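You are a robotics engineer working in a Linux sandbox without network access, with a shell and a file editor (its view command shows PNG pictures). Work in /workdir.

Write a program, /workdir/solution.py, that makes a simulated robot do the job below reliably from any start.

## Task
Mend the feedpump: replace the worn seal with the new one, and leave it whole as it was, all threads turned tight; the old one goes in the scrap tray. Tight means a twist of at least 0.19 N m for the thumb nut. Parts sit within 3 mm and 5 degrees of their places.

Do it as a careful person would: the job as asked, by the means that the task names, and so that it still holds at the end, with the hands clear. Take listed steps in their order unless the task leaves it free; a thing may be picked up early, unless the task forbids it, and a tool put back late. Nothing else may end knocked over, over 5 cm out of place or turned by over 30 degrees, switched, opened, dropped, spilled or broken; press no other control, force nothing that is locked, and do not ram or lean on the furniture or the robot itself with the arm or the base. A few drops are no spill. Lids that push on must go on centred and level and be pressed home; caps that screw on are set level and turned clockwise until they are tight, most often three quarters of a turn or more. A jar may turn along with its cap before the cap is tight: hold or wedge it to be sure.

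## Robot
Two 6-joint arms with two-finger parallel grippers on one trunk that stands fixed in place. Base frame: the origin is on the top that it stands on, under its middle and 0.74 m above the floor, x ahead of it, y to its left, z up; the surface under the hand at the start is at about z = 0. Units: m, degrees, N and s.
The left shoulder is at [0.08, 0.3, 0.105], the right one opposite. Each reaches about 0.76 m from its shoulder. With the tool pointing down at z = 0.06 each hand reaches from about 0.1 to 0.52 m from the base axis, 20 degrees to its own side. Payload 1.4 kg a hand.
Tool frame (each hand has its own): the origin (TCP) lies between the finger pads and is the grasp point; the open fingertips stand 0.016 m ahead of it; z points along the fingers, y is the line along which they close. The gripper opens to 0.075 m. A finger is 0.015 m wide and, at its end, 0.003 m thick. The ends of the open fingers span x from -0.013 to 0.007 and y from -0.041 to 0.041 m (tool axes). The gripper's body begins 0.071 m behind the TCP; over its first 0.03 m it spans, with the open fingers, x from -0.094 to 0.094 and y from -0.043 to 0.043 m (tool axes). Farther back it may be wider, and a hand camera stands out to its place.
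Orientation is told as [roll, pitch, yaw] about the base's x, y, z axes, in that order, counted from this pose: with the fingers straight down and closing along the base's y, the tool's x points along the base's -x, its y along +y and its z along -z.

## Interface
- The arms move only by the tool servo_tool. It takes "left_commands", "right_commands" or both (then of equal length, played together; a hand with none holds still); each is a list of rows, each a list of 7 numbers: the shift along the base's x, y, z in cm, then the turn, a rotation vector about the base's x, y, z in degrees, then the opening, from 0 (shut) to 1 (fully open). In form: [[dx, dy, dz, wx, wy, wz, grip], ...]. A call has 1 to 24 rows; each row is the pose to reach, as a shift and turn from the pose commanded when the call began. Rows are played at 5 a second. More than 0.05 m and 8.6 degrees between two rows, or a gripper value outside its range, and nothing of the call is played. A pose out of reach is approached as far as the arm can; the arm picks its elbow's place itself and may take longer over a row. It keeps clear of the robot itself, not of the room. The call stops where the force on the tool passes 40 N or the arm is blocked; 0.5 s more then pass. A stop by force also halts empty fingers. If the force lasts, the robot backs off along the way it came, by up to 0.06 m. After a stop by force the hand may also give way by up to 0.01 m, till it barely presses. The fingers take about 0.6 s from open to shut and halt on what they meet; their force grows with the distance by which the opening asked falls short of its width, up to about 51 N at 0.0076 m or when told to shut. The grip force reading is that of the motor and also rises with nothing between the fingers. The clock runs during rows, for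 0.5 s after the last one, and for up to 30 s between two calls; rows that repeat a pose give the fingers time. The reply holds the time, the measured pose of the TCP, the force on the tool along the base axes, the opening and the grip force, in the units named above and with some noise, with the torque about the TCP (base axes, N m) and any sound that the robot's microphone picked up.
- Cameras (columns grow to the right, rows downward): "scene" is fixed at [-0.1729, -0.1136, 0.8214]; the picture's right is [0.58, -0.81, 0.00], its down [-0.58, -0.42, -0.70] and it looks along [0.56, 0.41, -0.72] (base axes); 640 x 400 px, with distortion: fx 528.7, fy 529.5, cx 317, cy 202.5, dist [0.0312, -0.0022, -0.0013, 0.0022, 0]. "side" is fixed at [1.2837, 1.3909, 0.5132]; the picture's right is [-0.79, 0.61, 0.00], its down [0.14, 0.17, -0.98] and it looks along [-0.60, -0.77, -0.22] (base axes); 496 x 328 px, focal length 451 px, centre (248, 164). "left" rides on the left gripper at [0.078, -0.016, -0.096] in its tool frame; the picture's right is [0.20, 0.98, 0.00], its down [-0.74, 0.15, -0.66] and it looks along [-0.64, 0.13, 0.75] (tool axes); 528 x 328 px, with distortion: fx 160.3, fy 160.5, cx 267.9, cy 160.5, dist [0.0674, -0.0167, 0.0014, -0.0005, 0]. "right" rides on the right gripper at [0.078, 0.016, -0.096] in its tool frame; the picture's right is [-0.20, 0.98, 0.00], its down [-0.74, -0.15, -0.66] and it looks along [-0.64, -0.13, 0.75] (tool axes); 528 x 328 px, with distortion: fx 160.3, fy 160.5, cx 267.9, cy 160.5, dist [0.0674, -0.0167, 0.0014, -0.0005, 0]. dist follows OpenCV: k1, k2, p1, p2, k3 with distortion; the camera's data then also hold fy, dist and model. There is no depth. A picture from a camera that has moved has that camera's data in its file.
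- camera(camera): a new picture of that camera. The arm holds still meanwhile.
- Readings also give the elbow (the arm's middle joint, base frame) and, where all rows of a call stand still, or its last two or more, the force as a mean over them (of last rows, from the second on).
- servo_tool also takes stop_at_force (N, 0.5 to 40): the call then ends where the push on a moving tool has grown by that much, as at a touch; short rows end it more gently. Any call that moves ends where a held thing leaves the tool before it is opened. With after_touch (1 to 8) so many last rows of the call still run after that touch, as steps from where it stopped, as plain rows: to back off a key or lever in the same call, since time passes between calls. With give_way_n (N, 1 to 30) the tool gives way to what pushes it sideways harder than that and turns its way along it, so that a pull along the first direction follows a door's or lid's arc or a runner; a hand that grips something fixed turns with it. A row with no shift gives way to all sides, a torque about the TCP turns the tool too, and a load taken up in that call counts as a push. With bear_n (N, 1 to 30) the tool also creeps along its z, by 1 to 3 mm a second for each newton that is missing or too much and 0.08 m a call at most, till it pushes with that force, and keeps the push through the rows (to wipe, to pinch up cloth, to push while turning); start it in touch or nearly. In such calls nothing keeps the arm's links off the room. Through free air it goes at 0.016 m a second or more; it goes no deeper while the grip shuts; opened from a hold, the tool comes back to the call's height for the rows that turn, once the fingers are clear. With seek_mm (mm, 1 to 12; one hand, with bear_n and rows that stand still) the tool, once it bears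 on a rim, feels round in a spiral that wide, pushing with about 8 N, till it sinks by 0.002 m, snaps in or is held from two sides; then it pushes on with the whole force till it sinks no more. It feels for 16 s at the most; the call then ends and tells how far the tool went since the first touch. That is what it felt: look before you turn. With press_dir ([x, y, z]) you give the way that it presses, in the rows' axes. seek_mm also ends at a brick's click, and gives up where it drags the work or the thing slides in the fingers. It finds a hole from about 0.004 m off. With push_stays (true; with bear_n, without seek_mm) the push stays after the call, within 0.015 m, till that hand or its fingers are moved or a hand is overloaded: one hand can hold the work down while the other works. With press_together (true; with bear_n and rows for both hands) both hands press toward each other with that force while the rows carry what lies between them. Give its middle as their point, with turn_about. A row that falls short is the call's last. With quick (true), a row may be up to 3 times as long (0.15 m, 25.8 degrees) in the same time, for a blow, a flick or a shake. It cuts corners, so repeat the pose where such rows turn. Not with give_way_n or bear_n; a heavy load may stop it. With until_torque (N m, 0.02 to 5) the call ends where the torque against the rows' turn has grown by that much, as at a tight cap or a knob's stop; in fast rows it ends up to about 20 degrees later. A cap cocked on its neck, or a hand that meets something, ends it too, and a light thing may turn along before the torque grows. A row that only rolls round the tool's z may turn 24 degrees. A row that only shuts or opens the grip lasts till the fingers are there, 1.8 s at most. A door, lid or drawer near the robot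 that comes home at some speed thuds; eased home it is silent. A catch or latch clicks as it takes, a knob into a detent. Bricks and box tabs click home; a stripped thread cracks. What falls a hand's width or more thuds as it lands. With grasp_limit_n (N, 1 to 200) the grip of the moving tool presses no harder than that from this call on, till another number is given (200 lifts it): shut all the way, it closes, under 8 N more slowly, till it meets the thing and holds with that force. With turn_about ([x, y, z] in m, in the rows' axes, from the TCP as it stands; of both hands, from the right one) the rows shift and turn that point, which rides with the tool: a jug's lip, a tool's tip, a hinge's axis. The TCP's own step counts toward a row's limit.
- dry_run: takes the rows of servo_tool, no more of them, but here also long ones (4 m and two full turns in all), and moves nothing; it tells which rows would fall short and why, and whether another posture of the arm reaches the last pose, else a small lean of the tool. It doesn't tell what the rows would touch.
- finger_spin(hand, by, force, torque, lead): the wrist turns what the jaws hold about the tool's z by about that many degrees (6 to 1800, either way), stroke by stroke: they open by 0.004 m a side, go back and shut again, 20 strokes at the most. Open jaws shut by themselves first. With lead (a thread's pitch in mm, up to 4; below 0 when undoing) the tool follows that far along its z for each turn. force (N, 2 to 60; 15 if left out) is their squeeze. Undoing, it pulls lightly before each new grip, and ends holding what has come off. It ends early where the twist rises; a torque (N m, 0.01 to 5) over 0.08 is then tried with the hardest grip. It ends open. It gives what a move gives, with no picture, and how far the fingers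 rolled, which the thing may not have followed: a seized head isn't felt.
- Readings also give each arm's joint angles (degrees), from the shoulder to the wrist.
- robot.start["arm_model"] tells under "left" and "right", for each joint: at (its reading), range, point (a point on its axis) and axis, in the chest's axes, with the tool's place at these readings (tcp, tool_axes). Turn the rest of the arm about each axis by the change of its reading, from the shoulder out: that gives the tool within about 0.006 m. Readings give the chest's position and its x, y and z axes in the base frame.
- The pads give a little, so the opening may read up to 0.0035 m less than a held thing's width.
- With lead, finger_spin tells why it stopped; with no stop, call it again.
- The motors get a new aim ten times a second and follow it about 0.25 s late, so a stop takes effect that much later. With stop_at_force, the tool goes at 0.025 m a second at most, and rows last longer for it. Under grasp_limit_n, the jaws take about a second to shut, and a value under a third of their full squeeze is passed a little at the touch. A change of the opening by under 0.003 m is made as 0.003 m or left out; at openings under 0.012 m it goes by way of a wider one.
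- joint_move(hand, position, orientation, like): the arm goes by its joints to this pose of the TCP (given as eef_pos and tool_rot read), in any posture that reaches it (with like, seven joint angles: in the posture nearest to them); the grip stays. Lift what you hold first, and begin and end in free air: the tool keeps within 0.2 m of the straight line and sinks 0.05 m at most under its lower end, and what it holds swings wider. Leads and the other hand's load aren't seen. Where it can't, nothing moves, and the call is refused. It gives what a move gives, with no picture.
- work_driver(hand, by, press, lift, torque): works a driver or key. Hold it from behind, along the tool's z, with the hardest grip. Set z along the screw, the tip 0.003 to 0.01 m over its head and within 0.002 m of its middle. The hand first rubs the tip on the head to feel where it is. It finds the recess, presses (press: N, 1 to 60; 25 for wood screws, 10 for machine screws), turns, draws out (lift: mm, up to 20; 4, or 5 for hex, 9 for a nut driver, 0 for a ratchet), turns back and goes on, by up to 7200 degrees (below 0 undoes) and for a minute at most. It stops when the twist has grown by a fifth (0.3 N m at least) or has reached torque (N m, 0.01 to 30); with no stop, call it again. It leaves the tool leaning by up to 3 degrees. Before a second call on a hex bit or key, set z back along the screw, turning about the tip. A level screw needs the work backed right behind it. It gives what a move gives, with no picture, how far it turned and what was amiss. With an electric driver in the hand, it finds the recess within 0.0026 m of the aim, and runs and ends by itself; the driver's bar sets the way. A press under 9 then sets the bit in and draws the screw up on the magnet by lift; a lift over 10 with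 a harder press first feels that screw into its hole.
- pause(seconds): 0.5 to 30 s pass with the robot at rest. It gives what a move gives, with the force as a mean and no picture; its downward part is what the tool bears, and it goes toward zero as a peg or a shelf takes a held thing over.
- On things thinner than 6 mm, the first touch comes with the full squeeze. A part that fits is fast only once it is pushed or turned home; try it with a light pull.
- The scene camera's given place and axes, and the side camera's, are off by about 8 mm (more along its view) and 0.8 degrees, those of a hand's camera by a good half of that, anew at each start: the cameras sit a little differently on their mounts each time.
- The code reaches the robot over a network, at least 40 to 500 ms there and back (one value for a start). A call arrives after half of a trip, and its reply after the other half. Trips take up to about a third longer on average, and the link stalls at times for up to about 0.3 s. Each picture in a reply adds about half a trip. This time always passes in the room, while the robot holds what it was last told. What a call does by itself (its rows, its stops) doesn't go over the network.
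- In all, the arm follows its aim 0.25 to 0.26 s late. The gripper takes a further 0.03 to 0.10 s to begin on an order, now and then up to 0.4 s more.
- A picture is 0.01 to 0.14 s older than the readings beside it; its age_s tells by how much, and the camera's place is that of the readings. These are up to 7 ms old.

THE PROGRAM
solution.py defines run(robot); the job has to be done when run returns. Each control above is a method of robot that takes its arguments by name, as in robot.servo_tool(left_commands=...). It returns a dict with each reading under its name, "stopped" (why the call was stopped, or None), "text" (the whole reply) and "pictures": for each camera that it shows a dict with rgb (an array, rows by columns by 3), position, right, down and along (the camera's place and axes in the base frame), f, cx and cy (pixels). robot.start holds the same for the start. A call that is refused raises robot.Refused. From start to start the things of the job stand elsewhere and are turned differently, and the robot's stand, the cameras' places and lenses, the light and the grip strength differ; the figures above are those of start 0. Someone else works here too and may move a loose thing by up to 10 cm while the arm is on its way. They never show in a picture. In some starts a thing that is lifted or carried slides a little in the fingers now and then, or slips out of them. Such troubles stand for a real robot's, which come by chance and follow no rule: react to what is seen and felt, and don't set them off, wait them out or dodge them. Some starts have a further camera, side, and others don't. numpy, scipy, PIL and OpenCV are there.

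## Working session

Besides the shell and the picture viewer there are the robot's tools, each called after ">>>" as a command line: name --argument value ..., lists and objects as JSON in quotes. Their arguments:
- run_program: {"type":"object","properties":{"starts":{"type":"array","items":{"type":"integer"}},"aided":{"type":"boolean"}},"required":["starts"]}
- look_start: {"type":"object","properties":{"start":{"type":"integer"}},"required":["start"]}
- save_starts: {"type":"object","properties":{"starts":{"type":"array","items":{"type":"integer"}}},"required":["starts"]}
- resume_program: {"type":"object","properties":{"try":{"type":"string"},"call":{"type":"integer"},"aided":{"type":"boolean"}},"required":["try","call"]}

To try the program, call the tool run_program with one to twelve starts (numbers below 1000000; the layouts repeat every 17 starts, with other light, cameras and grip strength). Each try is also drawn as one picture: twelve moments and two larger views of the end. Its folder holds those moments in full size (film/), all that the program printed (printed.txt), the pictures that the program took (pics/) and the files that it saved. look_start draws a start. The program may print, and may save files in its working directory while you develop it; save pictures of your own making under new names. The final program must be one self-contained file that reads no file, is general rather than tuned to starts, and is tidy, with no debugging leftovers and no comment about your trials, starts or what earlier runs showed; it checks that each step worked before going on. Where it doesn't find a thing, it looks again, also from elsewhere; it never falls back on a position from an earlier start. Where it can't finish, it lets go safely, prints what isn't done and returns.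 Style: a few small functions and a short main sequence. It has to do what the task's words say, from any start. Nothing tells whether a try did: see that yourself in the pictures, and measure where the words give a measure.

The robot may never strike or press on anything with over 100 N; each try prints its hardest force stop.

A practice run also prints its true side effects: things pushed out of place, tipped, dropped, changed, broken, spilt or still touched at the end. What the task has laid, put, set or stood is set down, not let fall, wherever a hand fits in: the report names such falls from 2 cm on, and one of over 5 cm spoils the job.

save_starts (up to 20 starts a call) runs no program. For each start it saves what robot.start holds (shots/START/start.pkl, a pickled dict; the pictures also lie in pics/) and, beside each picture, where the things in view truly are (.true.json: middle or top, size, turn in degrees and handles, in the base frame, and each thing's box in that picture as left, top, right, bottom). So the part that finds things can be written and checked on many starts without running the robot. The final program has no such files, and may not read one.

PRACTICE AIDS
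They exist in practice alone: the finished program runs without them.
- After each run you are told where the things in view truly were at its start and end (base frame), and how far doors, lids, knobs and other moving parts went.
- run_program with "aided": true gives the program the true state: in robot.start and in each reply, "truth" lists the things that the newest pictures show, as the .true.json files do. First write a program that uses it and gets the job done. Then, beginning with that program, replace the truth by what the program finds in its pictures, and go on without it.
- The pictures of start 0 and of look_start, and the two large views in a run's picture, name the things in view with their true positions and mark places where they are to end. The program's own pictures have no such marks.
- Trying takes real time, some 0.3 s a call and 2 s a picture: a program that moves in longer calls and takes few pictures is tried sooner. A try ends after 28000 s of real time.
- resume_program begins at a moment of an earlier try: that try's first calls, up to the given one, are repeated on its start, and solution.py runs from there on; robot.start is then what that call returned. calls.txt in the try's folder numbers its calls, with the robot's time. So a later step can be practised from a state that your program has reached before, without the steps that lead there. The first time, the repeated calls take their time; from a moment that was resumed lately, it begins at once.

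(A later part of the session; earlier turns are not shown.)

```bash
cd /workdir && sed -n 1,380p p5_job.py
```

```text
# ---------------------------------------------------------------- seeing and moving about the bench

ROUND_THE_PUMP = [(0, -120, 0), (-130, -50, 0), (130, -50, 0), (-130, 70, 0), (110, 70, 0), (0, 0, 0), (-90, -210, 0), (90, -210, 0)]
LIFTS = (0, 10, 20, 35, 50, 70, 90, 110, 130, 155, 180)


def upright(T, height=0):
    return pose((*T[:2, 3], height), Z * np.degrees(np.arctan2(T[1, 0], T[0, 0])))


def level(ways, T):
    """Ways along level axes, told in the frame of a thing at pose T."""
    return np.kron(np.eye(2), (inv(upright(T)) @ T)[:3, :3].T) @ ways


def tilt(T):
    return np.degrees(np.arccos(np.clip(T[2, 2], -1, 1)))


def best(options, default=None):
    """Out of pairs of an option and its score, the one with the highest score."""
    return max(options, key=lambda option: option[1], default=default)


class Bench:
    """What stands where, and the arm that works among it."""

    def __init__(self, robot):
        self.robot, self.arm, self.held, self.grip = robot, None, None, None
        self.pump = Thing("pump", PUMP, range(0, 360, 30))
        self.tray = Thing("scrap tray", TRAY, range(0, 90, 30))
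        self.nuts = [Part("thumb nut", NUT, 26, (x, 0, 117.4), STUD_TOP, thread=6.4) for x in STUDS]
        self.bar = Part("clamp bar", BAR, 26, Z * 102.1, STUD_TOP, 4, (15, 25), range(-90, 90, 30))
        self.head = Part("pump head", HEAD, 40, Z * 62.2, STUD_TOP, 27, (20, 30), range(0, 360, 30))
        self.collar = Part("seal collar", COLLAR, 22, Z * 80, PLUNGER_TOP)
        self.worn_seal = Part("worn seal", WORN_SEAL, 21, Z * 70, PLUNGER_TOP)
        self.new_seal = Part("new seal", NEW_SEAL, 21, Z * 70, PLUNGER_TOP, berth=55)
        self.things, self.obstacles = [self.pump, self.tray, self.new_seal], []
        self.set_fitted([self.worn_seal, self.collar, self.head, self.bar, *self.nuts])

    def set_fitted(self, parts):
        self.fitted = parts
        self.pump.solids = PUMP + POSTS + [solid for part in parts for solid in part.seated]

    def remove(self, part):
        self.things, part.may_hang = [thing for thing in self.things if thing is not part], False
        self.set_fitted([other for other in self.fitted if other is not part])

    def lose(self, part, near, may_hang):
        self.remove(part)
        self.things.append(part)
        self.held, part.at, part.last_at, part.may_hang = None, None, near, may_hang

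    def hand(self, tool, opening):
        """The gripper and what it holds, as (solids, pose), with the tool at this pose."""
        return [(gripper(round(opening)), tool)] + ([(self.held.solids, tool @ inv(self.grip))] if self.held else [])

    @property
    def pace(self):
        return 10 if self.held else 30

    def held_at(self):
        return self.arm.tool @ inv(self.grip)

    def others(self, but=None):
        return [(thing.solids, thing.at) for thing in self.things + self.obstacles if thing.at is not None and thing is not but]

    def room(self, hand, but=None):
        """The free space round the hand. A part that was lost over the pump may hang anywhere on its post."""
        missing = [([part.envelope], self.pump.at) for part in self.things if part.may_hang and part.at is None]
        return min(gap_between(*mine, *other) for mine in hand for other in self.others(but) + missing)

    def on_post(self, thing, T):
        return isinstance(thing, Part) and apart(T, self.pump.at @ thing.seat) < 12 and T[2, 3] > thing.home[2, 3] - 4

    def at_seat(self, part, T):
        above = (carry(T, part.middle) - carry(part.seat, part.middle))[2]
        return self.on_post(part, T) and above < 4 and (tilt(T) < 12 or part not in self.nuts)

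    def askew(self, thing, T):
        return tilt(T) > 6 or (T - self.laid(thing, T))[2, 3] > 10

    def floor(self, T):
        """The pump's plate or the tray's floor, if one of them is under this pose."""
        return next((base.solids[0] for base in (self.pump, self.tray)
                     if base.at is not None and base.solids[0].gap(carry(inv(base.at), [(*T[:2, 3], 2)])) < 0), None)

    def laid(self, thing, T):
        """Pose T, set upright on what is under it."""
        floor = isinstance(thing, Part) and self.floor(T)
        return upright(T, floor.corners[:, 2].max() if floor else 0)

    def finger_room(self, part, at, grip, opening):
        """The room round the hand in a grip on a part at this pose; the floor under the part does not count."""
        floor = self.floor(at)
        return min(gap_between(gripper(width), raised(at @ grip, up), [solid for solid in solids if solid is not floor], T)
                   for solids, T in self.others(part) for width, up in [(opening, 0), (opening, 12), (min(opening, part.width), 0)])

    def vacant(self, thing, T):
        """Tells whether a thing could lie at this pose without being inside another."""
        corners = thing.solids[0].corners
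        core = carry(T, np.vstack([share * corners + (1 - share) * corners.mean(axis=0) for share in (0, 0.3, 0.6)]))
        return all(solid.gap(carry(inv(other.at), core)) > 0
                   for other in self.things if other is not thing and other.at is not None for solid in other.solids)

    def guesses(self, view, thing, near):
        """Rough poses of a thing that is somewhere near a place, in groups: the poses, how uncertain they are, how usual."""
        if thing.painted:
            spots, to_middle = view.patches(thing.painted, near)[:8], pose(-thing.painted.corners.mean(axis=0))
        else:
            spots, to_middle = [pose((x, y, 0)) @ upright(near) for x, y in product(range(-120, 121, 20), repeat=2)], np.eye(4)
            spots = [T for T in spots if self.possible(view, thing, self.laid(thing, T))]
        for tip, usual in thing.tips.items():
            rest = thing.tipped(tip)
            starts = [self.laid(thing, T @ pose(turn=Z * turn) @ to_middle) @ rest
                      for T in spots for turn in (range(0, 360, 45) if tip == 90 else thing.turns)]
            yield starts, level(freedom((12, 12, 1), (0.3, 0.3, 15)), rest), usual
        if isinstance(thing, Part) and not thing.round:
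            yield starts, freedom((12, 12, 4), 10, thing.middle), 0.85
        if thing.may_hang:
            seat = self.pump.at @ thing.seat
            yield [seat], freedom(2), 1.1
            hanging = [raised(seat, up) for up in np.arange(thing.post - seat[2, 3], 4, -8)]
            yield hanging, freedom((3, 3, 4), (15, 15, 5), thing.middle), 0.85

    def possible(self, view, thing, T):
        """Tells whether a picture would show enough of a thing at this pose, and whether there is room for it."""
        shown = len(view.edges(thing.solids, T)) / len(thing.solids[0].lines)
        return shown > (0.2 if thing.painted else 0.4) and (self.on_post(thing, T) or self.vacant(thing, T))

    def tint(self, view, thing, T):
        """How well the colours suit a thing at this pose. The dark holes of a part do not show while it is on the studs."""
        return 1 if self.on_post(thing, T) and thing.post == STUD_TOP else view.tint(thing.solids, T)

    def evidence(self, view, thing, T, share):
        return share * self.tint(view, thing, T) if self.possible(view, thing, T) else 0

    def sightings(self, view, thing, near):
        """The poses at which a picture may show a thing: each with how clearly it does so, and how usual that pose is."""
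        found = [(T, self.evidence(view, thing, T, share), usual) for starts, ways, usual in self.guesses(view, thing, near)
                 for T, share in find(view, thing.solids, starts, ways, most=4)]
        return [one for one in found if one[1] > thing.least_fit]

    def frame(self, view, tool):
        view.eye = tool @ self.arm.mount
        view.screens = self.hand(tool, self.arm.width) + self.others()
        return view

    def look(self):
        return self.frame(self.arm.look(), self.arm.tool)

    def fit_pump(self, view, T):
        """The likeliest fit of the pump close to pose T, out of several, since its nested edges also fit a little way off."""
        def merit(found):
            off = difference(inv(found[0]) @ tool, inv(T) @ tool) / np.repeat([1.5, 0.35], 3)
            return found[1] - min(0.06, 0.005 * off @ off)

        solids, tool = self.pump.solids, self.arm.tool
        ways = freedom(1.5, 0.4, (inv(T) @ tool)[:3, 3])
        fits = [fit(view, solids, T @ pose(shift), ways) for shift in (0 * X, *(3 * np.eye(3)), *(-3 * np.eye(3)))]
        return max(fits + [follow(view, solids, T, ways)], key=merit)

    def shows_pump(self, view, T, share):
        return share > GOOD_FIT and len(view.edges(self.pump.solids, T)) > 200

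    def see_pump(self):
        """Corrects the arm by the pump in a new picture."""
        arm, pump = self.arm, self.pump
        arm.bias = np.zeros(6)
        view = self.look()
        seen, share = self.fit_pump(view, pump.at)
        shifted, better = find(view, pump.solids, [pump.at], freedom((8, 8, 1), (0.3, 0.3, 3)))[0]
        if share < 0.38 or better > share + 0.08 and apart(shifted, seen) > 3:
            arm.rise(30)
            self.measure_pump()
            raise Setback("the pump was not where it had been")
        arm.bias = difference(pump.at @ inv(seen) @ arm.tool, arm.tool)
        return self.frame(view, arm.tool)

    def spot_pump(self):
        """Finds the pump roughly, with any camera."""
        pictures = self.robot.start["pictures"]
        for _ in range(3):
            views = [View(picture) for picture in pictures.values()]
            found = [(T, share * min(1, len(view.edges(self.pump.solids, T)) / 500))
                     for view in views for T, share, _ in self.sightings(view, self.pump, np.eye(4))]
            if found:
                self.pump.at = upright(best(found)[0])
                return
            pictures = {name: self.robot.camera(camera=name)["pictures"][name] for name in pictures}
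        raise Setback("the pump is nowhere to be seen")

    def measure_pump(self):
        """Looks at the pump from several sides, which also tells how the arm is off."""
        arm, pump, views, survey = self.arm, self.pump, [], None
        for back, height, swing in [(50, 185, 0), (20, 170, 60), (0, 160, 0), (20, 165, -60), (0, 158, -100), (0, 158, 100)]:
            middle = pump.at[:3, 3]
            self.travel(arm.leaned(arm.above(middle + back * unit(arm.chain.shoulder - middle), height, swing)), 12 if views else 25)
            view, starts = self.look(), [pump.at]
            if not views:
                starts += [upright(T) for T, *_ in self.sightings(view, pump, pump.at)[:1]]
                starts += [T @ pose(turn=180 * Z) for T in starts]
            rough = [find(view, pump.solids, [T], freedom(8, 3, (inv(T) @ view.eye)[:3, 3]))[0] for T in starts]
            seen, share = best(self.fit_pump(view, T) for T in (best(rough)[0], pump.at))
            if self.shows_pump(view, seen, share):
                survey = survey or Survey(arm, upright(seen))
                pump.at = survey.add(inv(seen) @ arm.tool)
                views.append(view)
        if len(views) < 4:
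            raise Setback("the hand camera does not see the pump well")
        return [self.frame(view, pump.at @ tool) for view, (_, tool) in zip(views, survey.sightings)]

    def lookouts(self, place):
        """New pictures of a place from three sides, each from as low as there is room. The leaflet stands behind the pump."""
        arm, pump = self.arm, self.pump
        place = carry(pump.at, np.minimum(carry(inv(pump.at), place), (np.inf, 80, 0)))
        for swing in (0, 90, -90):
            tools = (arm.leaned(arm.above(place, height, swing)) for height in range(80, 221, 20))
            tool = next((T for T in tools if arm.margin(T) > 1 and self.room(self.hand(T, arm.width)) > 12), None)
            if tool is not None and self.route(tool, 4):
                self.travel(tool)
                view = self.look()
                seen, share = self.fit_pump(view, pump.at)
                yield self.frame(view, pump.at @ inv(seen) @ arm.tool) if self.shows_pump(view, seen, share) else view

    def rank(self, thing, leads, views):
        """The poses of these leads, each scored by the three pictures that show it best. Each lead keeps its evidence."""
        for T, _, signs in leads:
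            signs += [self.evidence(view, thing, *follow(view, thing.solids, T, freedom(2, 1.5, thing.middle))) for view in views[len(signs):]]
        return [(T, weight * sum(sorted(signs)[-3:])) for T, weight, signs in leads]

    def hunt(self, thing, near, views=(), within=60):
        """Looks for a thing, first near a place and then all round the pump, till pictures from close by agree on its pose."""
        place, seen, leads, visited = near[:3, 3], [], [], []
        places = [place, place + 55 * unit(place - self.arm.chain.shoulder), *carry(self.pump.at, ROUND_THE_PUMP)]
        thing.at, thing.last_at = None, near
        while places and len(visited) < 15:
            visited.append(pose(places.pop(0)))
            for view in views or self.lookouts(visited[-1][:3, 3]):
                seen.append(view)
                leads += [(T, usual / (1 + (apart(T, near) / 600) ** 2), []) for T, _, usual in self.sightings(view, thing, near)]
            views, ranked = (), self.rank(thing, leads, seen)
            T, score = best(ranked, (near, 0))
            far, promise = best([one for one in ranked if all(apart(one[0], U) > within for U in visited)], (near, 0))
            if score > max(promise, 1.3):
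                T = T if T[:2, 0] @ near[:2, 0] > 0 else T @ pose(turn=180 * Z)
                thing.at = T if self.askew(thing, T) else self.laid(thing, T)
                return
            if promise > 0.8:
                places.insert(0, far[:3, 3])
        raise Setback(f"the {thing.name} is nowhere to be seen")

    def check(self, thing, view, mm):
        """Corrects the place of a thing on the bench, if the picture shows it there."""
        ways = freedom((mm, mm, 0)) if len(thing.turns) == 1 else freedom((mm, mm, mm / 3), 2 * Z)
        starts = [pose((x, y, 0)) @ thing.at for x, y in product((0, -mm, mm), repeat=2)]
        T, share = find(view, thing.solids, starts, level(ways, thing.at))[0]
        there = share * self.tint(view, thing, T) > thing.least_fit and apart(T, thing.at) < 3 * mm
        if there:
            thing.at = T
        return there

    def look_at(self, thing, mm):
        """Tells whether a thing is still about where it was, and if not, finds it."""
        was = thing.at
        if not self.check(thing, self.look(), mm):
            self.hunt(thing, was)
            return False
        return apart(thing.at, was) < 12

    def clearance(self, angles):
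        """The room round the hand at these joint angles, also over the bench."""
        hand = self.hand(self.arm.pose_at(angles), max(self.arm.width, self.arm.opening))
        return min(self.room(hand), *(carry(T, solid.corners)[:, 2].min() for solids, T in hand for solid in solids))

    def route(self, goal, room):
        """The lowest way to a goal that leaves this room: how far it rises at both ends, and the joint angles between."""
        arm = self.arm
        ends = arm.pose_at(arm.aim), goal
        heights = np.array([T[2, 3] for T in ends])

        @cache
        def stop(end, lift):
            angles = arm.angles_for(arm.leaned(raised(ends[end], lift)))
            return angles if arm.chain.margin(angles) > -1 and self.clearance(angles) > room else None

        for up, over in sorted(product(LIFTS, repeat=2), key=lambda lifts: sum(lifts) + 2 * max(lifts + heights)):
            first, last = stop(0, up), stop(1, over)
            if first is not None and last is not None:
                span = difference(arm.pose_at(last), arm.pose_at(first))
                checks = np.linspace(first, last, int(max(norm(span[:3]) / 7, abs(last - first).max() / 2)) + 2)
                if all(self.clearance(angles) > room for k in (2, 0, 1, 3) for angles in checks[k::4]):
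                    return up, over, list(np.linspace(first, last, int(max(norm(span[:3]) / self.pace, abs(last - first).max() / 7.5)) + 2))
        return None

    def travel(self, goal, room=12):
        """Goes up, across and down to the goal."""
        arm, route = self.arm, self.route(goal, room) or self.route(goal, 4)
        if not route:
            raise Setback("the hand finds no clear way")
        up, over, way = route
        if up:
            arm.move(arm.pose_at(way[0]), self.pace)
        arm.play(way[1:])
        if over:
            arm.move(goal, self.pace)

    def comfort(self, part, at, grip, opening, lift):
        """How well a grip on a part at this pose suits: room round the hand, joint travel left and a free view. At most 0."""
        arm, tool = self.arm, at @ grip
        angles = arm.angles_for(tool)
        reach = min(arm.chain.margin(angles), arm.margin(raised(tool, lift)) + 4)
        if reach < 1:
            return -99
        room = self.finger_room(part, at, grip, opening)
        eye = carry(inv(self.pump.at) @ tool, arm.mount[:3, 3])
        top = carry(inv(self.pump.at) @ at, [(0, 0, part.height)])
        hidden = any(solid.hides(top, eye)[0] for solid in PUMP)
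        missed = sum(norm(difference(tool, T)) < 20 for T in part.misses)
        return min(room - 6, 0) + min(room - 15, 0) / 15 + min(reach - 10, 0) / 3 - 3 * hidden - 3 * missed - abs(angles - arm.aim)[5] / 400

    def best_turn(self, part, at, grip, lift):
        """The pose at which to put a part down, turned as suits the hand if the part is round; and how well that suits."""
        options = [at @ pose(turn=Z * turn) for turn in (range(0, 360, 15) if part.round else [0])]
        return best((T, self.comfort(part, T, grip, part.width + 12, lift)) for T in options)

    def best_grip(self, part, at, rise, lift):
        """The grip for a part at this pose that also serves at its seat, and the shift sideways that leaves most room."""
        options = []
        for lean in part.leans:
            for turn in range(0, 360, 15 if part.round else 180):
                grip = part.grip(lean, turn, rise)
                if turn == 0 or not part.round:
                    later = self.best_turn(part, self.pump.at @ part.seat, grip, part.post - part.seat[2, 3])[1]
                options += [(T, self.comfort(part, at, T, part.width + 12, lift) + later / 3 - lean / 20 - abs(side) / 3)
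                            for side in (0, -3.5, 3.5) for T in [grip @ pose(Y * side)]]
            grip, score = best(options)
            if score > -0.7 - lean / 20:
                break
        return grip

    def righting_grip(self, part, opening):
        """A grip for a part that lies askew or cramped, and the part's pose over the bench once the hand has changed its lean."""
        middle, options = part.at @ pose(part.middle), []
        foot = inv(part.at) @ upright(middle, middle[2, 3] - 3)
        for turn, along, side, lean in product(range(0, 360, 15), [0] if part.round else [-28, 0, 28], (0, -3, 3), (-20, 0, 20, 38)):
            place = pose(turn=Z * turn) @ pose((along - part.hold, side, 0))
            grip = foot @ place @ part.grip(lean)
            skew = abs(grip[2, 1]) if part.round else norm(grip[[0, 2], 1])
            if skew < 0.45 and all(gap_between(gripper(part.width + 6), grip, [solid], np.eye(4)) > 1 for solid in part.solids[1:]):
                score = 3 * self.comfort(part, part.at, grip, opening, 30) - 20 * skew - abs(side) - (abs(along) + abs(lean)) / 20
                rests = {other: place @ part.grip(other) @ inv(grip) for other in (-42, -20, 0, 20)}
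                options += [((grip, rest), score - tilt(rest) / 4 - abs(other) / 20) for other, rest in rests.items()]
        (grip, rest), score = best(options, ((None, None), -999))
        if score < -200 or self.finger_room(part, part.at, grip, opening) < -1:
            raise Setback(f"the fingers find no way to the {part.name}")
        return grip, raised(rest, max(0, -carry(rest, part.solids[0].corners)[:, 2].min()))

    def free_spot(self, part):
        """A clear place on the bench, on an arc beside and before the pump, where the held part can be put down."""
        known = [thing for thing in self.things + self.obstacles if thing.at is not None]
        spots = sorted(product(range(-240, 241, 20), range(-200, 21, 20), [0]), key=lambda spot: abs(norm(spot) - 145))
        for turn, spot in product((0, -30, 30, -60, 60), spots):
            at = self.pump.at @ pose(spot, Z * turn)
            if all(gap_between(part.solids, at, thing.solids, thing.at) > thing.berth for thing in known):
                at, comfort = self.best_turn(part, at, self.grip, 40)
                if comfort > -1:
                    return at
        raise Setback(f"there is no room for the {part.name}")


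# ---------------------------------------------------------------- the job

TURNING_HEIGHT, SWEEP = 132, 105
SNUG, TIGHT = 0.2, (0.35, 0.28)
FEELING = [(0, 0), (0, 0), (1.5, 0), (-1.5, 0), (0, 1.5), (0, -1.5)]
```

```bash
cd /workdir && sed -n 381,760p p5_job.py
```

```text
class Job(Bench):
    def begin(self):
        """Picks the arm, and finds the pump, the tray and the new seal."""
        if self.arm is None:
            self.spot_pump()
            arms = sorted((Arm(self.robot, hand) for hand in ("left", "right")), key=lambda arm: norm(arm.chain.shoulder - self.pump.at[:3, 3]))
            self.obstacles += [Thing("foot", ROBOT_FOOT, at=pose(arm.chain.shoulder)) for arm in arms]
            self.obstacles += [Thing("mast", MAST, at=np.eye(4)), Thing("other hand", gripper(FULL_OPENING), at=arms[1].tool)]
            self.arm = arms[0]
        self.arm.rise(185 - self.arm.tool[2, 3])
        if self.arm.find_mount() < GOOD_FIT:
            raise Setback("the hand camera does not see its fingers well")
        views = self.measure_pump()
        for thing in (self.tray, self.new_seal):
            self.hunt(thing, self.pump.at, views, within=500)

    def approach(self, tool, opening):
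        self.arm.opening = opening
        self.travel(tool)
        self.arm.settle(tool, 2)

    def hold(self, part, at):
        """Shuts the fingers on a part at this pose."""
        arm = self.arm
        arm.shut()
        if abs(arm.width + 1 - part.width) > 3:
            if arm.width < part.width and self.on_post(part, at):
                self.lose(part, at, may_hang=False)
            part.misses.append(arm.tool)
            arm.open(part.width + 12)
            raise Setback(f"the fingers missed the {part.name}")
        self.held, self.grip = part, inv(at) @ arm.tool
        self.grip = self.grip @ pose(Y * carry(inv(self.grip), 0 * X)[1])
        self.remove(part)

    def lift(self):
        """Lifts the held part straight up, off its post or the bench, and makes up for its weight."""
        arm, part, at = self.arm, self.held, self.held_at()
        goal = arm.leaned(raised(arm.tool, max(part.post + 12 - at[2, 3], 12) if self.on_post(part, at) else 20))
        arm.move(goal, pace=8)
        if (goal - arm.tool)[2, 3] > 5:
            arm.settle(goal, 3)
        self.still_held()

    def slipped(self):
        return self.held and self.arm.width < self.held.width - 5

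    def still_held(self):
        if self.slipped():
            raise Setback(f"the {self.held.name} slipped from the fingers")

    def bring(self, at):
        """Carries the held part to above a place, and looks whether it has slid down in the fingers on the way."""
        arm, part = self.arm, self.held
        slides = np.arange(0, part.height - 10, 6)
        self.travel(arm.leaned(raised(at @ self.grip, 10 + max(slides, default=0))))
        self.still_held()
        if len(slides) > 1:
            view, ways = self.look(), freedom((2, 1, 3), (1, 3, 1))
            view.screens = view.screens[:1]
            fits = [follow(view, part.solids, raised(self.held_at(), -slide), ways) for slide in slides]
            seen, share = best(fits)
            if share > max(GOOD_FIT, fits[0][1] + 0.1) or share > GOOD_FIT and norm((seen - self.held_at())[:3, 3]) > 4:
                self.grip = inv(seen) @ arm.tool

    def let_go(self):
        arm, part = self.arm, self.held
        arm.open(part.width + 12)
        self.held = None
        arm.rise(part.height + 12)

    def leave_fitted(self):
        self.set_fitted(self.fitted + [self.held])
        self.let_go()

    def grasp(self, part):
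        """Takes hold of a part that rests on the pump."""
        arm, fitted = self.arm, self.fitted
        self.set_fitted([other for other in fitted if other is not part])
        grip = self.best_grip(part, self.pump.at @ part.seat, 3.5, part.post + 12 - part.seat[2, 3])
        self.set_fitted(fitted)
        self.approach(arm.leaned(raised(self.pump.at @ part.seat @ grip, part.height + 10)), part.width + 12)
        self.see_pump()
        arm.settle(self.pump.at @ part.seat @ grip, 1.5, pace=8)
        self.hold(part, self.pump.at @ part.seat)

    def drag_clear(self, part):
        """Hooks the shut fingertips into a ring that lies too close to something, and slides it into the open."""
        def gain(shift):
            gaps = np.array([self.room([(part.solids, pose(k * shift) @ part.at)], part) for k in (0, 0.1, 0.25, 0.5, 0.75, 1)])
            return min(gaps[-1], 30) + 10 * (gaps.min() - gaps[0]) + gaps[1] - norm(shift) / 30

        arm = self.arm
        shift = max((spot[:3] for length in (30, 60) for spot in circle(length, 0 * Z, 24)), key=gain)
        hooks = [part.grip(20, turn, part.height - 3) @ pose(-2.5 * X) for turn in range(0, 360, 15)]
        hook = max(hooks, key=lambda grip: sum(self.comfort(part, pose(k * shift) @ part.at, grip, 0, 20) for k in (0, 1)))
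        self.approach(arm.leaned(raised(part.at @ hook, 15)), 0)
        if self.look_at(part, 4):
            arm.touch_down(part.at @ hook, 5)
            arm.move(pose(shift) @ arm.pose_at(arm.aim), pace=4)
            part.at = self.laid(part, pose(shift) @ part.at)
            arm.rise(20)

    def pick_up(self, part):
        """Takes a part off the bench, with the fingertips down on the bench so that its height in them is known."""
        arm, hover, opening = self.arm, part.height + 15, part.width + 12
        for _ in range(6):
            self.retrieve(part)
            grip = self.best_grip(part, part.at, 0, hover)
            if self.finger_room(part, part.at, grip, opening) < 3 or self.comfort(part, part.at, grip, opening, hover) < -20:
                (self.drag_clear if part.post == PLUNGER_TOP else self.put_right)(part)
                continue
            self.approach(arm.leaned(raised(part.at @ grip, hover)), opening)
            if self.look_at(part, 8) and self.finger_room(part, part.at, grip, opening) > 0.5:
                break
        else:
            raise Setback(f"the fingers find no way to the {part.name}")
        floor = arm.touch_down(part.at @ grip)
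        part.at = raised(part.at, floor)
        seen = self.check(part, self.look(), 3)
        at, part.at = part.at, self.laid(part, part.at)
        if not seen or abs(floor) > 10:
            part.misses.append(arm.tool)
            raise Setback(f"the fingers did not get down beside the {part.name}")
        arm.ease(raised(at @ grip, -1))
        self.hold(part, at)

    def set_down(self, part, at):
        arm = self.arm
        self.bring(raised(at, 5))
        arm.settle(raised(at @ self.grip, 10), 3)
        self.still_held()
        if abs(arm.touch_down(at @ self.grip)) > 12:
            self.obstacles.append(Thing("uneven spot", part.solids, at=at))
            raise Setback(f"the {part.name} would not stand there")
        self.still_held()
        part.at = upright(self.held_at(), at[2, 3])
        self.things.append(part)
        self.let_go()

    def put_right(self, part):
        """Takes a part that has fallen onto its seat or lies askew or cramped, and puts it down in the open, turned toward upright."""
        arm, opening, rest = self.arm, part.width + 12, np.eye(4)
        if self.at_seat(part, part.at):
            self.free(part)
        else:
            grip, rest = self.righting_grip(part, opening)
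            self.approach(arm.leaned(raised(part.at @ grip, part.height + 20)), opening)
            if not self.look_at(part, 6):
                return
            arm.touch_down(part.at @ grip, 5)
            self.hold(part, part.at)
        self.lift()
        self.grip = rest @ self.grip
        self.set_down(part, self.free_spot(part))
        self.hunt(part, part.at)

    def align(self, part, over):
        """Brings the held part to a pose on the pump, by pictures that show both."""
        arm, grip = self.arm, self.grip
        ways = freedom((2, 2, 0.1), (1, 1, 0)) if part.round else freedom((2, 2, 1), 1.5)
        for _ in range(4):
            arm.settle(arm.leaned(self.pump.at @ over @ self.grip), 1.2)
            self.still_held()
            view = self.see_pump()
            at, share = follow(view, part.solids, arm.tool @ inv(grip), ways)
            if share > GOOD_FIT:
                self.grip = inv(at) @ arm.tool
            if apart(self.held_at(), self.pump.at @ over) < 1.2:
                break

    def put_on(self, part):
        """Sets the held part over its post and lowers it till it rests."""
        arm = self.arm
        seat = inv(self.pump.at) @ self.best_turn(part, self.pump.at @ part.seat, self.grip, part.post - part.seat[2, 3])[0]
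        over = raised(seat, part.post + 3 - seat[2, 3])
        self.bring(self.pump.at @ over)
        for x, y in FEELING:
            self.align(part, pose((x, y, 0)) @ over)
            down = arm.leaned(self.pump.at @ pose((x, y, -10)) @ over @ self.grip)
            arm.ease(down, pace=5)
            if self.held_at()[2, 3] > part.post - 3.5:
                arm.rub(down)
            self.still_held()
            above = self.held_at()[2, 3] - part.post
            if above < -3.5:
                break
            self.grip = raised(self.grip, np.clip(above, -1, 6))
        else:
            raise Setback(f"the {part.name} did not go on")
        height = arm.touch_down(self.pump.at @ seat @ self.grip, 10)
        self.still_held()
        if abs(height) > 2.5:
            raise Setback(f"the {part.name} did not come to rest at its seat")
        self.leave_fitted()

    def round_nut(self, nut, swings, height=TURNING_HEIGHT):
        """The joint angles that turn the hand about a nut through these swings, following its thread."""
        arm, centre = self.arm, (self.pump.at @ nut.seat)[:3, 3]
        return [arm.angles_for(arm.leaned(arm.above(centre, height + swing / 200, swing), 0.5)) for swing in swings]

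    def surround(self, nut, swing):
        """Puts the open fingers round a nut."""
        arm = self.arm
        self.approach(arm.leaned(raised(arm.pose_at(self.round_nut(nut, [swing])[0]), 24)), 38)
        self.see_pump()
        arm.settle(arm.pose_at(self.round_nut(nut, [swing])[0]), 1.5)

    def unscrew(self, nut):
        """Turns a nut stroke by stroke till a light pull lifts it, and ends holding it."""
        arm = self.arm
        for strokes in (12, 4, 4, 4):
            self.surround(nut, -SWEEP)
            way = self.round_nut(nut, np.linspace(-SWEEP, SWEEP, 10))
            for _ in range(strokes):
                arm.play(way[:1] + way + way[-1:] + way[::-1], [38] + [20] * 11 + [38] * 10, quick=True)
            self.grasp(nut)
            arm.ease(arm.leaned(raised(arm.pose_at(arm.aim), 11)), pace=6)
            self.still_held()
            if self.held_at()[2, 3] > nut.seat[2, 3] + 5:
                return
            self.leave_fitted()
        raise Setback("a thumb nut does not come off")

    def twist_home(self, nut):
        """Turns a nut slowly with the hardest grip. Tells whether the twist rose to a tight one."""
        arm = self.arm
        way = self.round_nut(nut, np.arange(40, -41, -5))
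        for torque in TIGHT:
            arm.play(way[:1] * 2, quick=True)
            arm.shut()
            gripped = arm.width > nut.width - 4
            arm.play(way, until_torque=torque)
            tight = gripped and "torque" in arm.stopped
            arm.open(38)
            if tight:
                return True
        return False

    def screw_down(self, nut):
        arm = self.arm
        self.surround(nut, SWEEP)
        way = self.round_nut(nut, np.linspace(SWEEP, -SWEEP, 10))
        for _ in range(24):
            arm.play(way[:1] + way, [38] + [20] * 10, quick=True, until_torque=SNUG)
            if arm.stopped:
                arm.open(38)
                if self.twist_home(nut):
                    return self.check_nut(nut)
            back = [angles for angles in way[::-1] if (angles - arm.aim)[5] * (way[0] - way[-1])[5] >= 0]
            arm.play([arm.aim] + (back or way[:1]), [arm.opening] + [38] * max(len(back), 1), quick=True)
        raise Setback("a thumb nut does not bite")

    def check_nut(self, nut):
        """Makes sure by a picture that a nut is right down on the bar."""
        arm = self.arm
        arm.rise(24)
        view = self.see_pump()
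        view.screens = self.hand(arm.tool, arm.width)
        home = self.pump.at @ nut.home
        at, share = find(view, nut.solids[:1], [raised(home, 3)], freedom((0.3, 0.3, 3)))[0]
        if share > GOOD_FIT and (at - home)[2, 3] > 3:
            raise Setback("a thumb nut jams above the bar")

    def free(self, part):
        (self.unscrew if part in self.nuts else self.grasp)(part)

    def take(self, part):
        if part in self.things:
            self.pick_up(part)
        elif part in self.fitted:
            self.free(part)
        self.lift()

    def put_aside(self, part):
        if part not in self.things:
            self.take(part)
            self.set_down(part, self.free_spot(part))

    def scrap(self, part):
        arm, tray = self.arm, self.tray
        if part in self.things and self.floor(part.at) is tray.solids[0]:
            return
        self.take(part)
        for _ in range(3):
            self.travel(arm.leaned(raised(self.best_turn(part, self.laid(part, tray.at), self.grip, 60)[0] @ self.grip, 70)))
            if self.look_at(tray, 8):
                return self.set_down(part, self.best_turn(part, self.laid(part, tray.at), self.grip, 60)[0])
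        raise Setback("the scrap tray does not stay put")

    def fit(self, part):
        if part not in self.fitted:
            self.take(part)
            self.put_on(part)

    def tighten(self, nut):
        self.surround(nut, 40)
        if not self.twist_home(nut):
            return self.screw_down(nut)
        self.check_nut(nut)

    def withdraw(self):
        arm = self.arm
        middle = self.pump.at[:3, 3]
        self.travel(arm.leaned(arm.above(middle + 70 * unit(arm.chain.shoulder - middle), 190)))

    def get_clear(self):
        """Gets the hand free and clear after a setback."""
        arm, part = self.arm, self.held
        if self.slipped():
            self.lose(part, self.held_at(), may_hang=apart(self.held_at(), self.pump.at @ part.seat) < 90)
        elif part and self.at_seat(part, self.held_at()):
            self.leave_fitted()
        elif part:
            self.put_aside(part)
            self.lose(part, part.at, may_hang=False)
        arm.open(np.clip(1.3 * arm.width, 38, FULL_OPENING))
        arm.rise(25)

    def retrieve(self, thing):
        """Finds a thing if it is missing, and puts it right if it does not stand on the bench."""
        if thing.at is None:
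            self.hunt(thing, thing.last_at)
        for _ in range(5):
            if not self.askew(thing, thing.at):
                return
            self.put_right(thing)
        raise Setback(f"the {thing.name} does not stand upright")

    def recover(self):
        if self.arm:
            self.get_clear()
            for thing in [thing for thing in self.things if thing.last_at is not None]:
                self.retrieve(thing)

    def give_up(self):
        """Puts down what the hand holds, and takes the hand away."""
        if self.arm:
            self.get_clear()
            self.withdraw()

    def steps(self):
        first, second = self.nuts
        return ([("find the things", self.begin)]
                + [(f"take off the {part.name}", partial(self.put_aside, part)) for part in (first, second, self.bar, self.head, self.collar)]
                + [("scrap the worn seal", partial(self.scrap, self.worn_seal))]
                + [(f"fit the {part.name}", partial(self.fit, part)) for part in (self.new_seal, self.collar, self.head, self.bar)]
                + [step for nut in (second, first) for step in [("fit a thumb nut", partial(self.fit, nut)), ("screw it down", partial(self.screw_down, nut))]]
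                + [("tighten the other nut again", partial(self.tighten, second)), ("take the hand away", self.withdraw)])


def attempt(job, name, step):
    """Tries a step till it works, a few times at most."""
    for tries in range(6):
        try:
            if tries and step != job.give_up:
                job.recover()
            step()
            return True
        except (Setback, job.robot.Refused) as why:
            print(f"{name}: {why}")
    return False


def run(robot):
    job = Job(robot)
    steps = job.steps()
    for k, (name, step) in enumerate(steps):
        if not attempt(job, name, step):
            attempt(job, "let go", job.give_up)
            print("Not done:", ", ".join(name for name, _ in steps[k:]))
            return
    print("The pump has its new seal and is whole again.")
```

```bash
cd /workdir && cat p9_dev.py && cat tmp/ed.py tmp/L.sh tmp/S.sh tmp/A.py && ls tmp | head -100 && ls runs | tail -30
```

```text
# ======== dev harness
import pickle, os, sys, time, traceback, json
np.set_printoptions(precision=1, suppress=True, linewidth=220)
TXT=open('log.txt','w'); LOG=[]; CUR={}
def log(*a): print(*a,file=TXT,flush=True)
def where():
    f=sys._getframe(2); names=[]
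    while f:
        n=f.f_code.co_name
        if n in('attempt','run'): break
        if n not in('wrapped','play','call','<lambda>','<genexpr>','take','fit','put_aside'): names.append(n)
        f=f.f_back
    return '/'.join(names[::-1])
def rel(T):
    j=CUR['job']; P=j.pump.at if j.pump.at is not None else np.eye(4); T=inv(P)@T
    return '%s%s'%(T[:3,3],Rotation.from_matrix(T[:3,:3]).as_euler('xyz',degrees=True))
class Rec:
    def __init__(s,robot): s.robot=robot; s.start=robot.start; s.Refused=robot.Refused; s.n=0; s.truth={}; s.t=0
    def __getattr__(s,name):
        def call(**k):
            w=where()
            try: r=getattr(s.robot,name)(**k)
            except s.Refused as e: log('REFUSED',w,e); raise
            s.n+=1; j=CUR['job']; a=j.arm
            if name=='camera':
                LOG.append((s.n,w,r))
                tr={}
                for t in r.get('truth',[]) if not isinstance(r.get('truth'),dict) else r['truth'].get('things',[]):
                    if 'centre' in t: tr.setdefault(t['name'],[]).append(np.r_[1000*np.array(t['centre']),t['yaw'],t.get('tilt',0)])
                CUR.setdefault('seen',{}).update(tr); CUR['now']=tr
                if 'wash block' in tr: CUR['P']=pose((*tr['wash block'][0][:2],0),Z*tr['wash block'][0][3])
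                ch=[]
                for n,v in tr.items():
                    v=np.array(sorted(v,key=lambda u:u[0]))
                    if n not in s.truth or s.truth[n].shape!=v.shape or np.abs(s.truth[n]-v).max()>0.9:
                        P=CUR.get('P',np.eye(4)); y=np.degrees(np.arctan2(P[1,0],P[0,0]))
                        ch.append('%s %s'%(n,' '.join(str(np.r_[carry(inv(P),u[:3]),(u[3]-y+180)%360-180,u[4]] if n!='wash block' else u) for u in v))); s.truth[n]=v
                log(s.n,'PIC',w,('| TRUTH '+'; '.join(ch)) if ch else '')
            elif a is not None:
                h=a.hand; a.note(r); s.t=r['t']
                extra=[l for l in r['text'].split('\n') if l and not l.startswith(('t:','left_','right_','chest','taken','stops so far')) and 'joints allow' not in l]
                log(s.n,'t%.0f'%r['t'],w,rel(a.tool@DOWN),'F',np.array(r[h+'_contact_force']).round().astype(int),'w%.1f g%.0f'%(a.width,r[h+'_finger_force']),r['stopped'] or '',extra or '')
            return r
        return call
class Pk(pickle.Pickler):
    def persistent_id(s,o):
        if isinstance(o,Rec): return 'robot'
        if isinstance(o,type) and globals().get(o.__name__) is o and o.__name__ not in('Rotation',): return o.__name__
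class Un(pickle.Unpickler):
    def persistent_load(s,k): return CUR['robot'] if k=='robot' else globals()[k]
def spy(owner,name,text):
    f=getattr(owner,name) if owner else globals()[name]
    def wrapped(*a,**k):
        r=f(*a,**k)
        try: log('     .',name,text(a,r))
        except Exception as e: log('     .',name,'?',e)
        return r
    setattr(owner,name,wrapped) if owner else globals().__setitem__(name,wrapped)
_fit=fit
def fit(view,solids,T,ways):
    r=_fit(view,solids,T,ways); CUR.setdefault('shares',[]).append(round(r[1],2)); CUR['last']=(view,solids,r[0]); return r
def shares(): return CUR.pop('shares',[])[-6:]
spy(Bench,'fit_pump',lambda a,r:'%.2f %s'%(r[1],shares() and difference(inv(r[0])@a[0].arm.tool,inv(a[2])@a[0].arm.tool)))
spy(Job,'bring',lambda a,r:'%s %s'%(shares(),inv(a[0].grip)[:3,3]))
spy(Bench,'check',lambda a,r:'%s %s %s %s'%(a[1].name,r,shares(),rel(a[1].at)))
spy(Bench,'hunt',lambda a,r:'%s %s'%(a[1].name,rel(a[1].at)))
spy(Bench,'rank',lambda a,r:'%d leads %s'%(len(r),' '.join('%s t%.0f %.2f;'%((inv(a[0].pump.at)@T)[:3,3].round(),tilt(T),s) for T,s in sorted(r,key=lambda o:-o[1])[:2])))
spy(Bench,'righting_grip',lambda a,r:'%s comf %.1f rest tilt %.0f'%(rel(a[1].at@r[0]@DOWN),a[0].comfort(a[1],a[1].at,r[0],a[2],30),tilt(r[1])))
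spy(Bench,'spot_pump',lambda a,r:'%s %s'%(a[0].pump.at[:2,3],shares()))
spy(Bench,'measure_pump',lambda a,r:'%s %d views, offsets %s'%(a[0].pump.at[:2,3],len(r),a[0].arm.offsets))
spy(Bench,'free_spot',lambda a,r:rel(r))
spy(Arm,'find_mount',lambda a,r:'%.2f %s'%(r,a[0].mount[:3,3]))
spy(Arm,'settle',lambda a,r:'lead %s miss %s'%(a[0].lead,difference(a[0].tool,a[1])))
spy(Arm,'touch_down',lambda a,r:'%.1f'%r)
spy(Job,'hold',lambda a,r:'%s part in tool %s'%(a[1].name,inv(a[0].grip)[:3,3]))
spy(Job,'align',lambda a,r:'%s %s in tool %s at %s'%(a[1].name,shares(),inv(a[0].grip)[:3,3],rel(a[0].arm.tool@inv(a[0].grip))))
spy(Job,'check_nut',lambda a,r:'%s %s'%(shares(),rel(CUR['last'][2])))
_play,_hold=Arm.play,Job.hold
def play(s,way,openings=None,**o):
    j=CUR['job']; d=CUR.get('drop')
    if d and j.held and s.opening==0 and not openings:
        k=next((k for k,a in enumerate(way) if norm(s.pose_at(a)[:3,3]-d[1])>d[0]),None)
        if k is not None:
            CUR['drop']=None; CUR['dropped']=CUR.get('dropped',0)+1; rest=(way+way[-1:]*2)[k:k+3]; log('INJECT',j.held.name,'%.0f'%d[0],rel(s.pose_at(way[k])@inv(j.grip)))
            _play(s,way[:k]+rest,[0]*k+[j.held.width+3]*3); _play(s,[s.aim]*2,[0,0])
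            s.sent,s.aim,s.lead,s.empty_lead=s.read,s.angles,np.zeros(6),np.zeros(6)
            raise Setback('the held thing left the tool (injected)')
    return _play(s,way,openings,**o)
def hold(j,part,at):
    _hold(j,part,at)
    if CUR['cfg'].get('drops'):
        rng=CUR.setdefault('rng',np.random.default_rng(int(abs(j.arm.offsets[1])*1e4))); CUR['drop']=None
        p=CUR['cfg']['drops']*CUR['cfg'].get('weights',{}).get(part.name,1)
        if rng.random()<p and CUR.get('dropped',0)<CUR['cfg'].get('most',4) and 'put_right' not in where():
            CUR['next_drop']=rng.uniform(35,100)
    if CUR.get('next_drop'): CUR['drop']=(CUR.pop('next_drop'),j.arm.tool[:3,3])
Arm.play,Job.hold=play,hold
_print=print
def print(*a,**k):
    _print(*a,**k)
    if 'file' not in k: _print('PRINT',*a,file=TXT,flush=True)
_attempt=attempt
def attempt(job,name,step):
    k=CUR['k']=CUR.get('k',-1)+1
    if k<CUR['first']: return True
    if k>CUR['stop']: raise SystemError('stop')
    log('==== step',k,name,'call',job.robot.n,'cpu %.0f'%time.process_time())
    with open('state%d.pkl'%k,'wb') as f: Pk(f).dump((job,job.robot.n,k))
    if k==7 and CUR['cfg'].get('rehearse'):
        rng=np.random.default_rng(int(abs(job.arm.offsets[1])*1e4))
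        for part in (job.nuts[rng.integers(2)],job.head):
            if part not in job.things: continue
            true=part.at; a=rng.uniform(0,6.3); n0=job.robot.n
            try: job.hunt(part,pose((85*np.cos(a),85*np.sin(a),0))@true); log('REHEARSE',part.name,difference(part.at,true),job.robot.n-n0)
            except Setback as e: log('REHEARSE',e)
            part.at=true
    return _attempt(job,name,step)
_Job,_run=Job,run
def run(robot):
    rec=CUR['robot']=Rec(robot); cfg=json.load(open('/workdir/dev.json')); CUR['first'],CUR['stop'],CUR['cfg']=0,cfg.get('stop',99),cfg
    if cfg.get('state'):
        job,rec.n,CUR['first']=Un(open(cfg['state'],'rb')).load()
    else: job=_Job(rec)
    CUR['job']=job; init=_Job.__init__
    _Job.__init__=lambda s,r:(s.__dict__.update(job.__dict__),CUR.__setitem__('job',s),None)[-1]
    try:
        if cfg.get('code'): exec(open(cfg['code']).read(),globals(),dict(job=job))
        else: _run(rec)
    except Exception as e:
        log(traceback.format_exc()); _print('EXC',repr(e))
        with open('state_end.pkl','wb') as f: Pk(f).dump((CUR['job'],rec.n,CUR.get('k',0)))
        try: CUR['job'].arm.look(); rec.camera(camera='scene')
        except Exception as e: pass
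    log('END call',rec.n,'t',rec.t,'cpu %.0f'%time.process_time())
    pickle.dump([(n,w,{k:v for k,v in r.items() if k!='text'}) for n,w,r in LOG],open('pics.pkl','wb'))
def edit(f,*pairs):
    s=open('/workdir/'+f).read()
    for a,b in pairs:
        assert s.count(a)==1,(f,a,s.count(a))
        s=s.replace(a,b)
    open('/workdir/'+f,'w').write(s)
def swap(f,name,new):
    """replace a def (any indent) by new text"""
    import re
    L=open('/workdir/'+f).read().split('\n'); idx=[i for i,l in enumerate(L) if re.match(r'\s*def %s\('%name,l)]
    assert len(idx)==1,(name,idx); i=idx[0]; ind=len(L[i])-len(L[i].lstrip()); k=i+1
    while k<len(L) and (not L[k].strip() or len(L[k])-len(L[k].lstrip())>ind): k+=1
    while not L[k-1].strip(): k-=1
    L[i:k]=new.strip('\n').split('\n') if new else []
    open('/workdir/'+f,'w').write('\n'.join(L))
# usage: L.sh run fromcall tocall [cut]
awk -v a=$2 -v b=$3 '{ if ($1 ~ /^[0-9]+$/) n=$1; if (n>=a && n<=b) print }' /workdir/runs/$1/log.txt | sed 's/approach\///; s/settle\/ease/settle/; s/look\/look//; s/; the commanded pose is now the measured one//; s/   */ /g' | grep -vE "${5:-zzzz}" | cut -c1-${4:-170}
# summary of a batch: S.sh 019
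for d in /workdir/runs/$1_start*; do echo "-- $(basename $d) $(tail -1 $d/log.txt)"; awk '{ if ($1 ~ /^[0-9]+$/) n=$1; if ($1=="====") k=$3; if (k>0 && ($1=="INJECT" || $2=="righting_grip" || $1=="PRINT" || $2=="hunt" || $0 ~ /check .* False/ || $0 ~ /out of reach, app/ || $0 ~ /REFUSED/) && $0 !~ /Not done|whole again|injected/) print k, n, $0 }' $d/log.txt | sed 's/   */ /g' | cut -c1-${2:-130} | uniq -f2 | head -${3:-8}; done
import sys,re,glob,numpy as np
np.set_printoptions(precision=1,suppress=True,linewidth=200)
V=lambda s:np.array([float(x) for x in s.split()])
H={'thumb nut':6.5,'new seal':5,'seal collar':4.5,'pump head':20,'clamp bar':4.4}
for f in sorted(sum([glob.glob(f'/workdir/runs/{b}_start*/log.txt') for b in sys.argv[1:]],[])):
    tr={}; out=[]; mount=''; pend=None
    for l in open(f):
        if 'find_mount' in l: mount=l.split('find_mount')[1].strip()
        if 'TRUTH' in l:
            for t in l.split('TRUTH ')[1].split('; '):
                tr[t[:t.index(' [')]]=[V(x) for x in re.findall(r'\[(.*?)\]',t)]
        m=re.search(r'\. align (.*?) \[.* at \[(.*?)\]',l)
        if m and m.group(1) in tr:
            at=V(m.group(2)); t=min(tr[m.group(1)],key=lambda u:np.linalg.norm(u[:3]-at)); e=t[:3]-at-(0,0,H[m.group(1)])
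            out.append('%s%+.1f,%+.1f,%+.1f'%(m.group(1).split()[1][0],*e)); pend=1
        m=re.search(r'\. touch_down (\S+)',l)
        if m and pend: out[-1]+='(%s)'%m.group(1); pend=None
        if 'PRINT' in l: pend=None
    print(f.split('/')[-2][1:],' '.join(out[:8]))
A.py
L.sh
S.sh
a.png
b.png
ba1.pkl
ba2.pkl
base.py
d1.py
d2.py
d3.py
d3_0.pkl
d3_0.txt
d3_1.txt
d4.py
d4_0.txt
d4_1.txt
dr.py
e1.py
e30.py
e31.py
e32.py
e33.py
e34.py
e35.py
e36.py
e37.py
e38.py
ed.py
f1.py
f2.py
g1.py
g2.py
h1.py
h2.py
h3.py
h4.py
h5.py
h6.pkl
h6.py
h7.py
l.txt
lay.py
lp.py
o.png
o1
o2
pp.py
s1.pkl
s1.py
s2.py
t.py
t1.py
t2.py
v1.py
v2.py
v3.py
x1.py
x2.py
023_start2
023_start3
023_start4
023_start6
023_start8
023_start9
024_start0
024_start1
024_start10
024_start12
024_start14
024_start15
024_start2
024_start3
024_start4
024_start6
024_start8
024_start9
025_start0
025_start1
025_start10
025_start12
025_start14
025_start15
025_start2
025_start3
025_start4
025_start6
025_start7
025_start8
```

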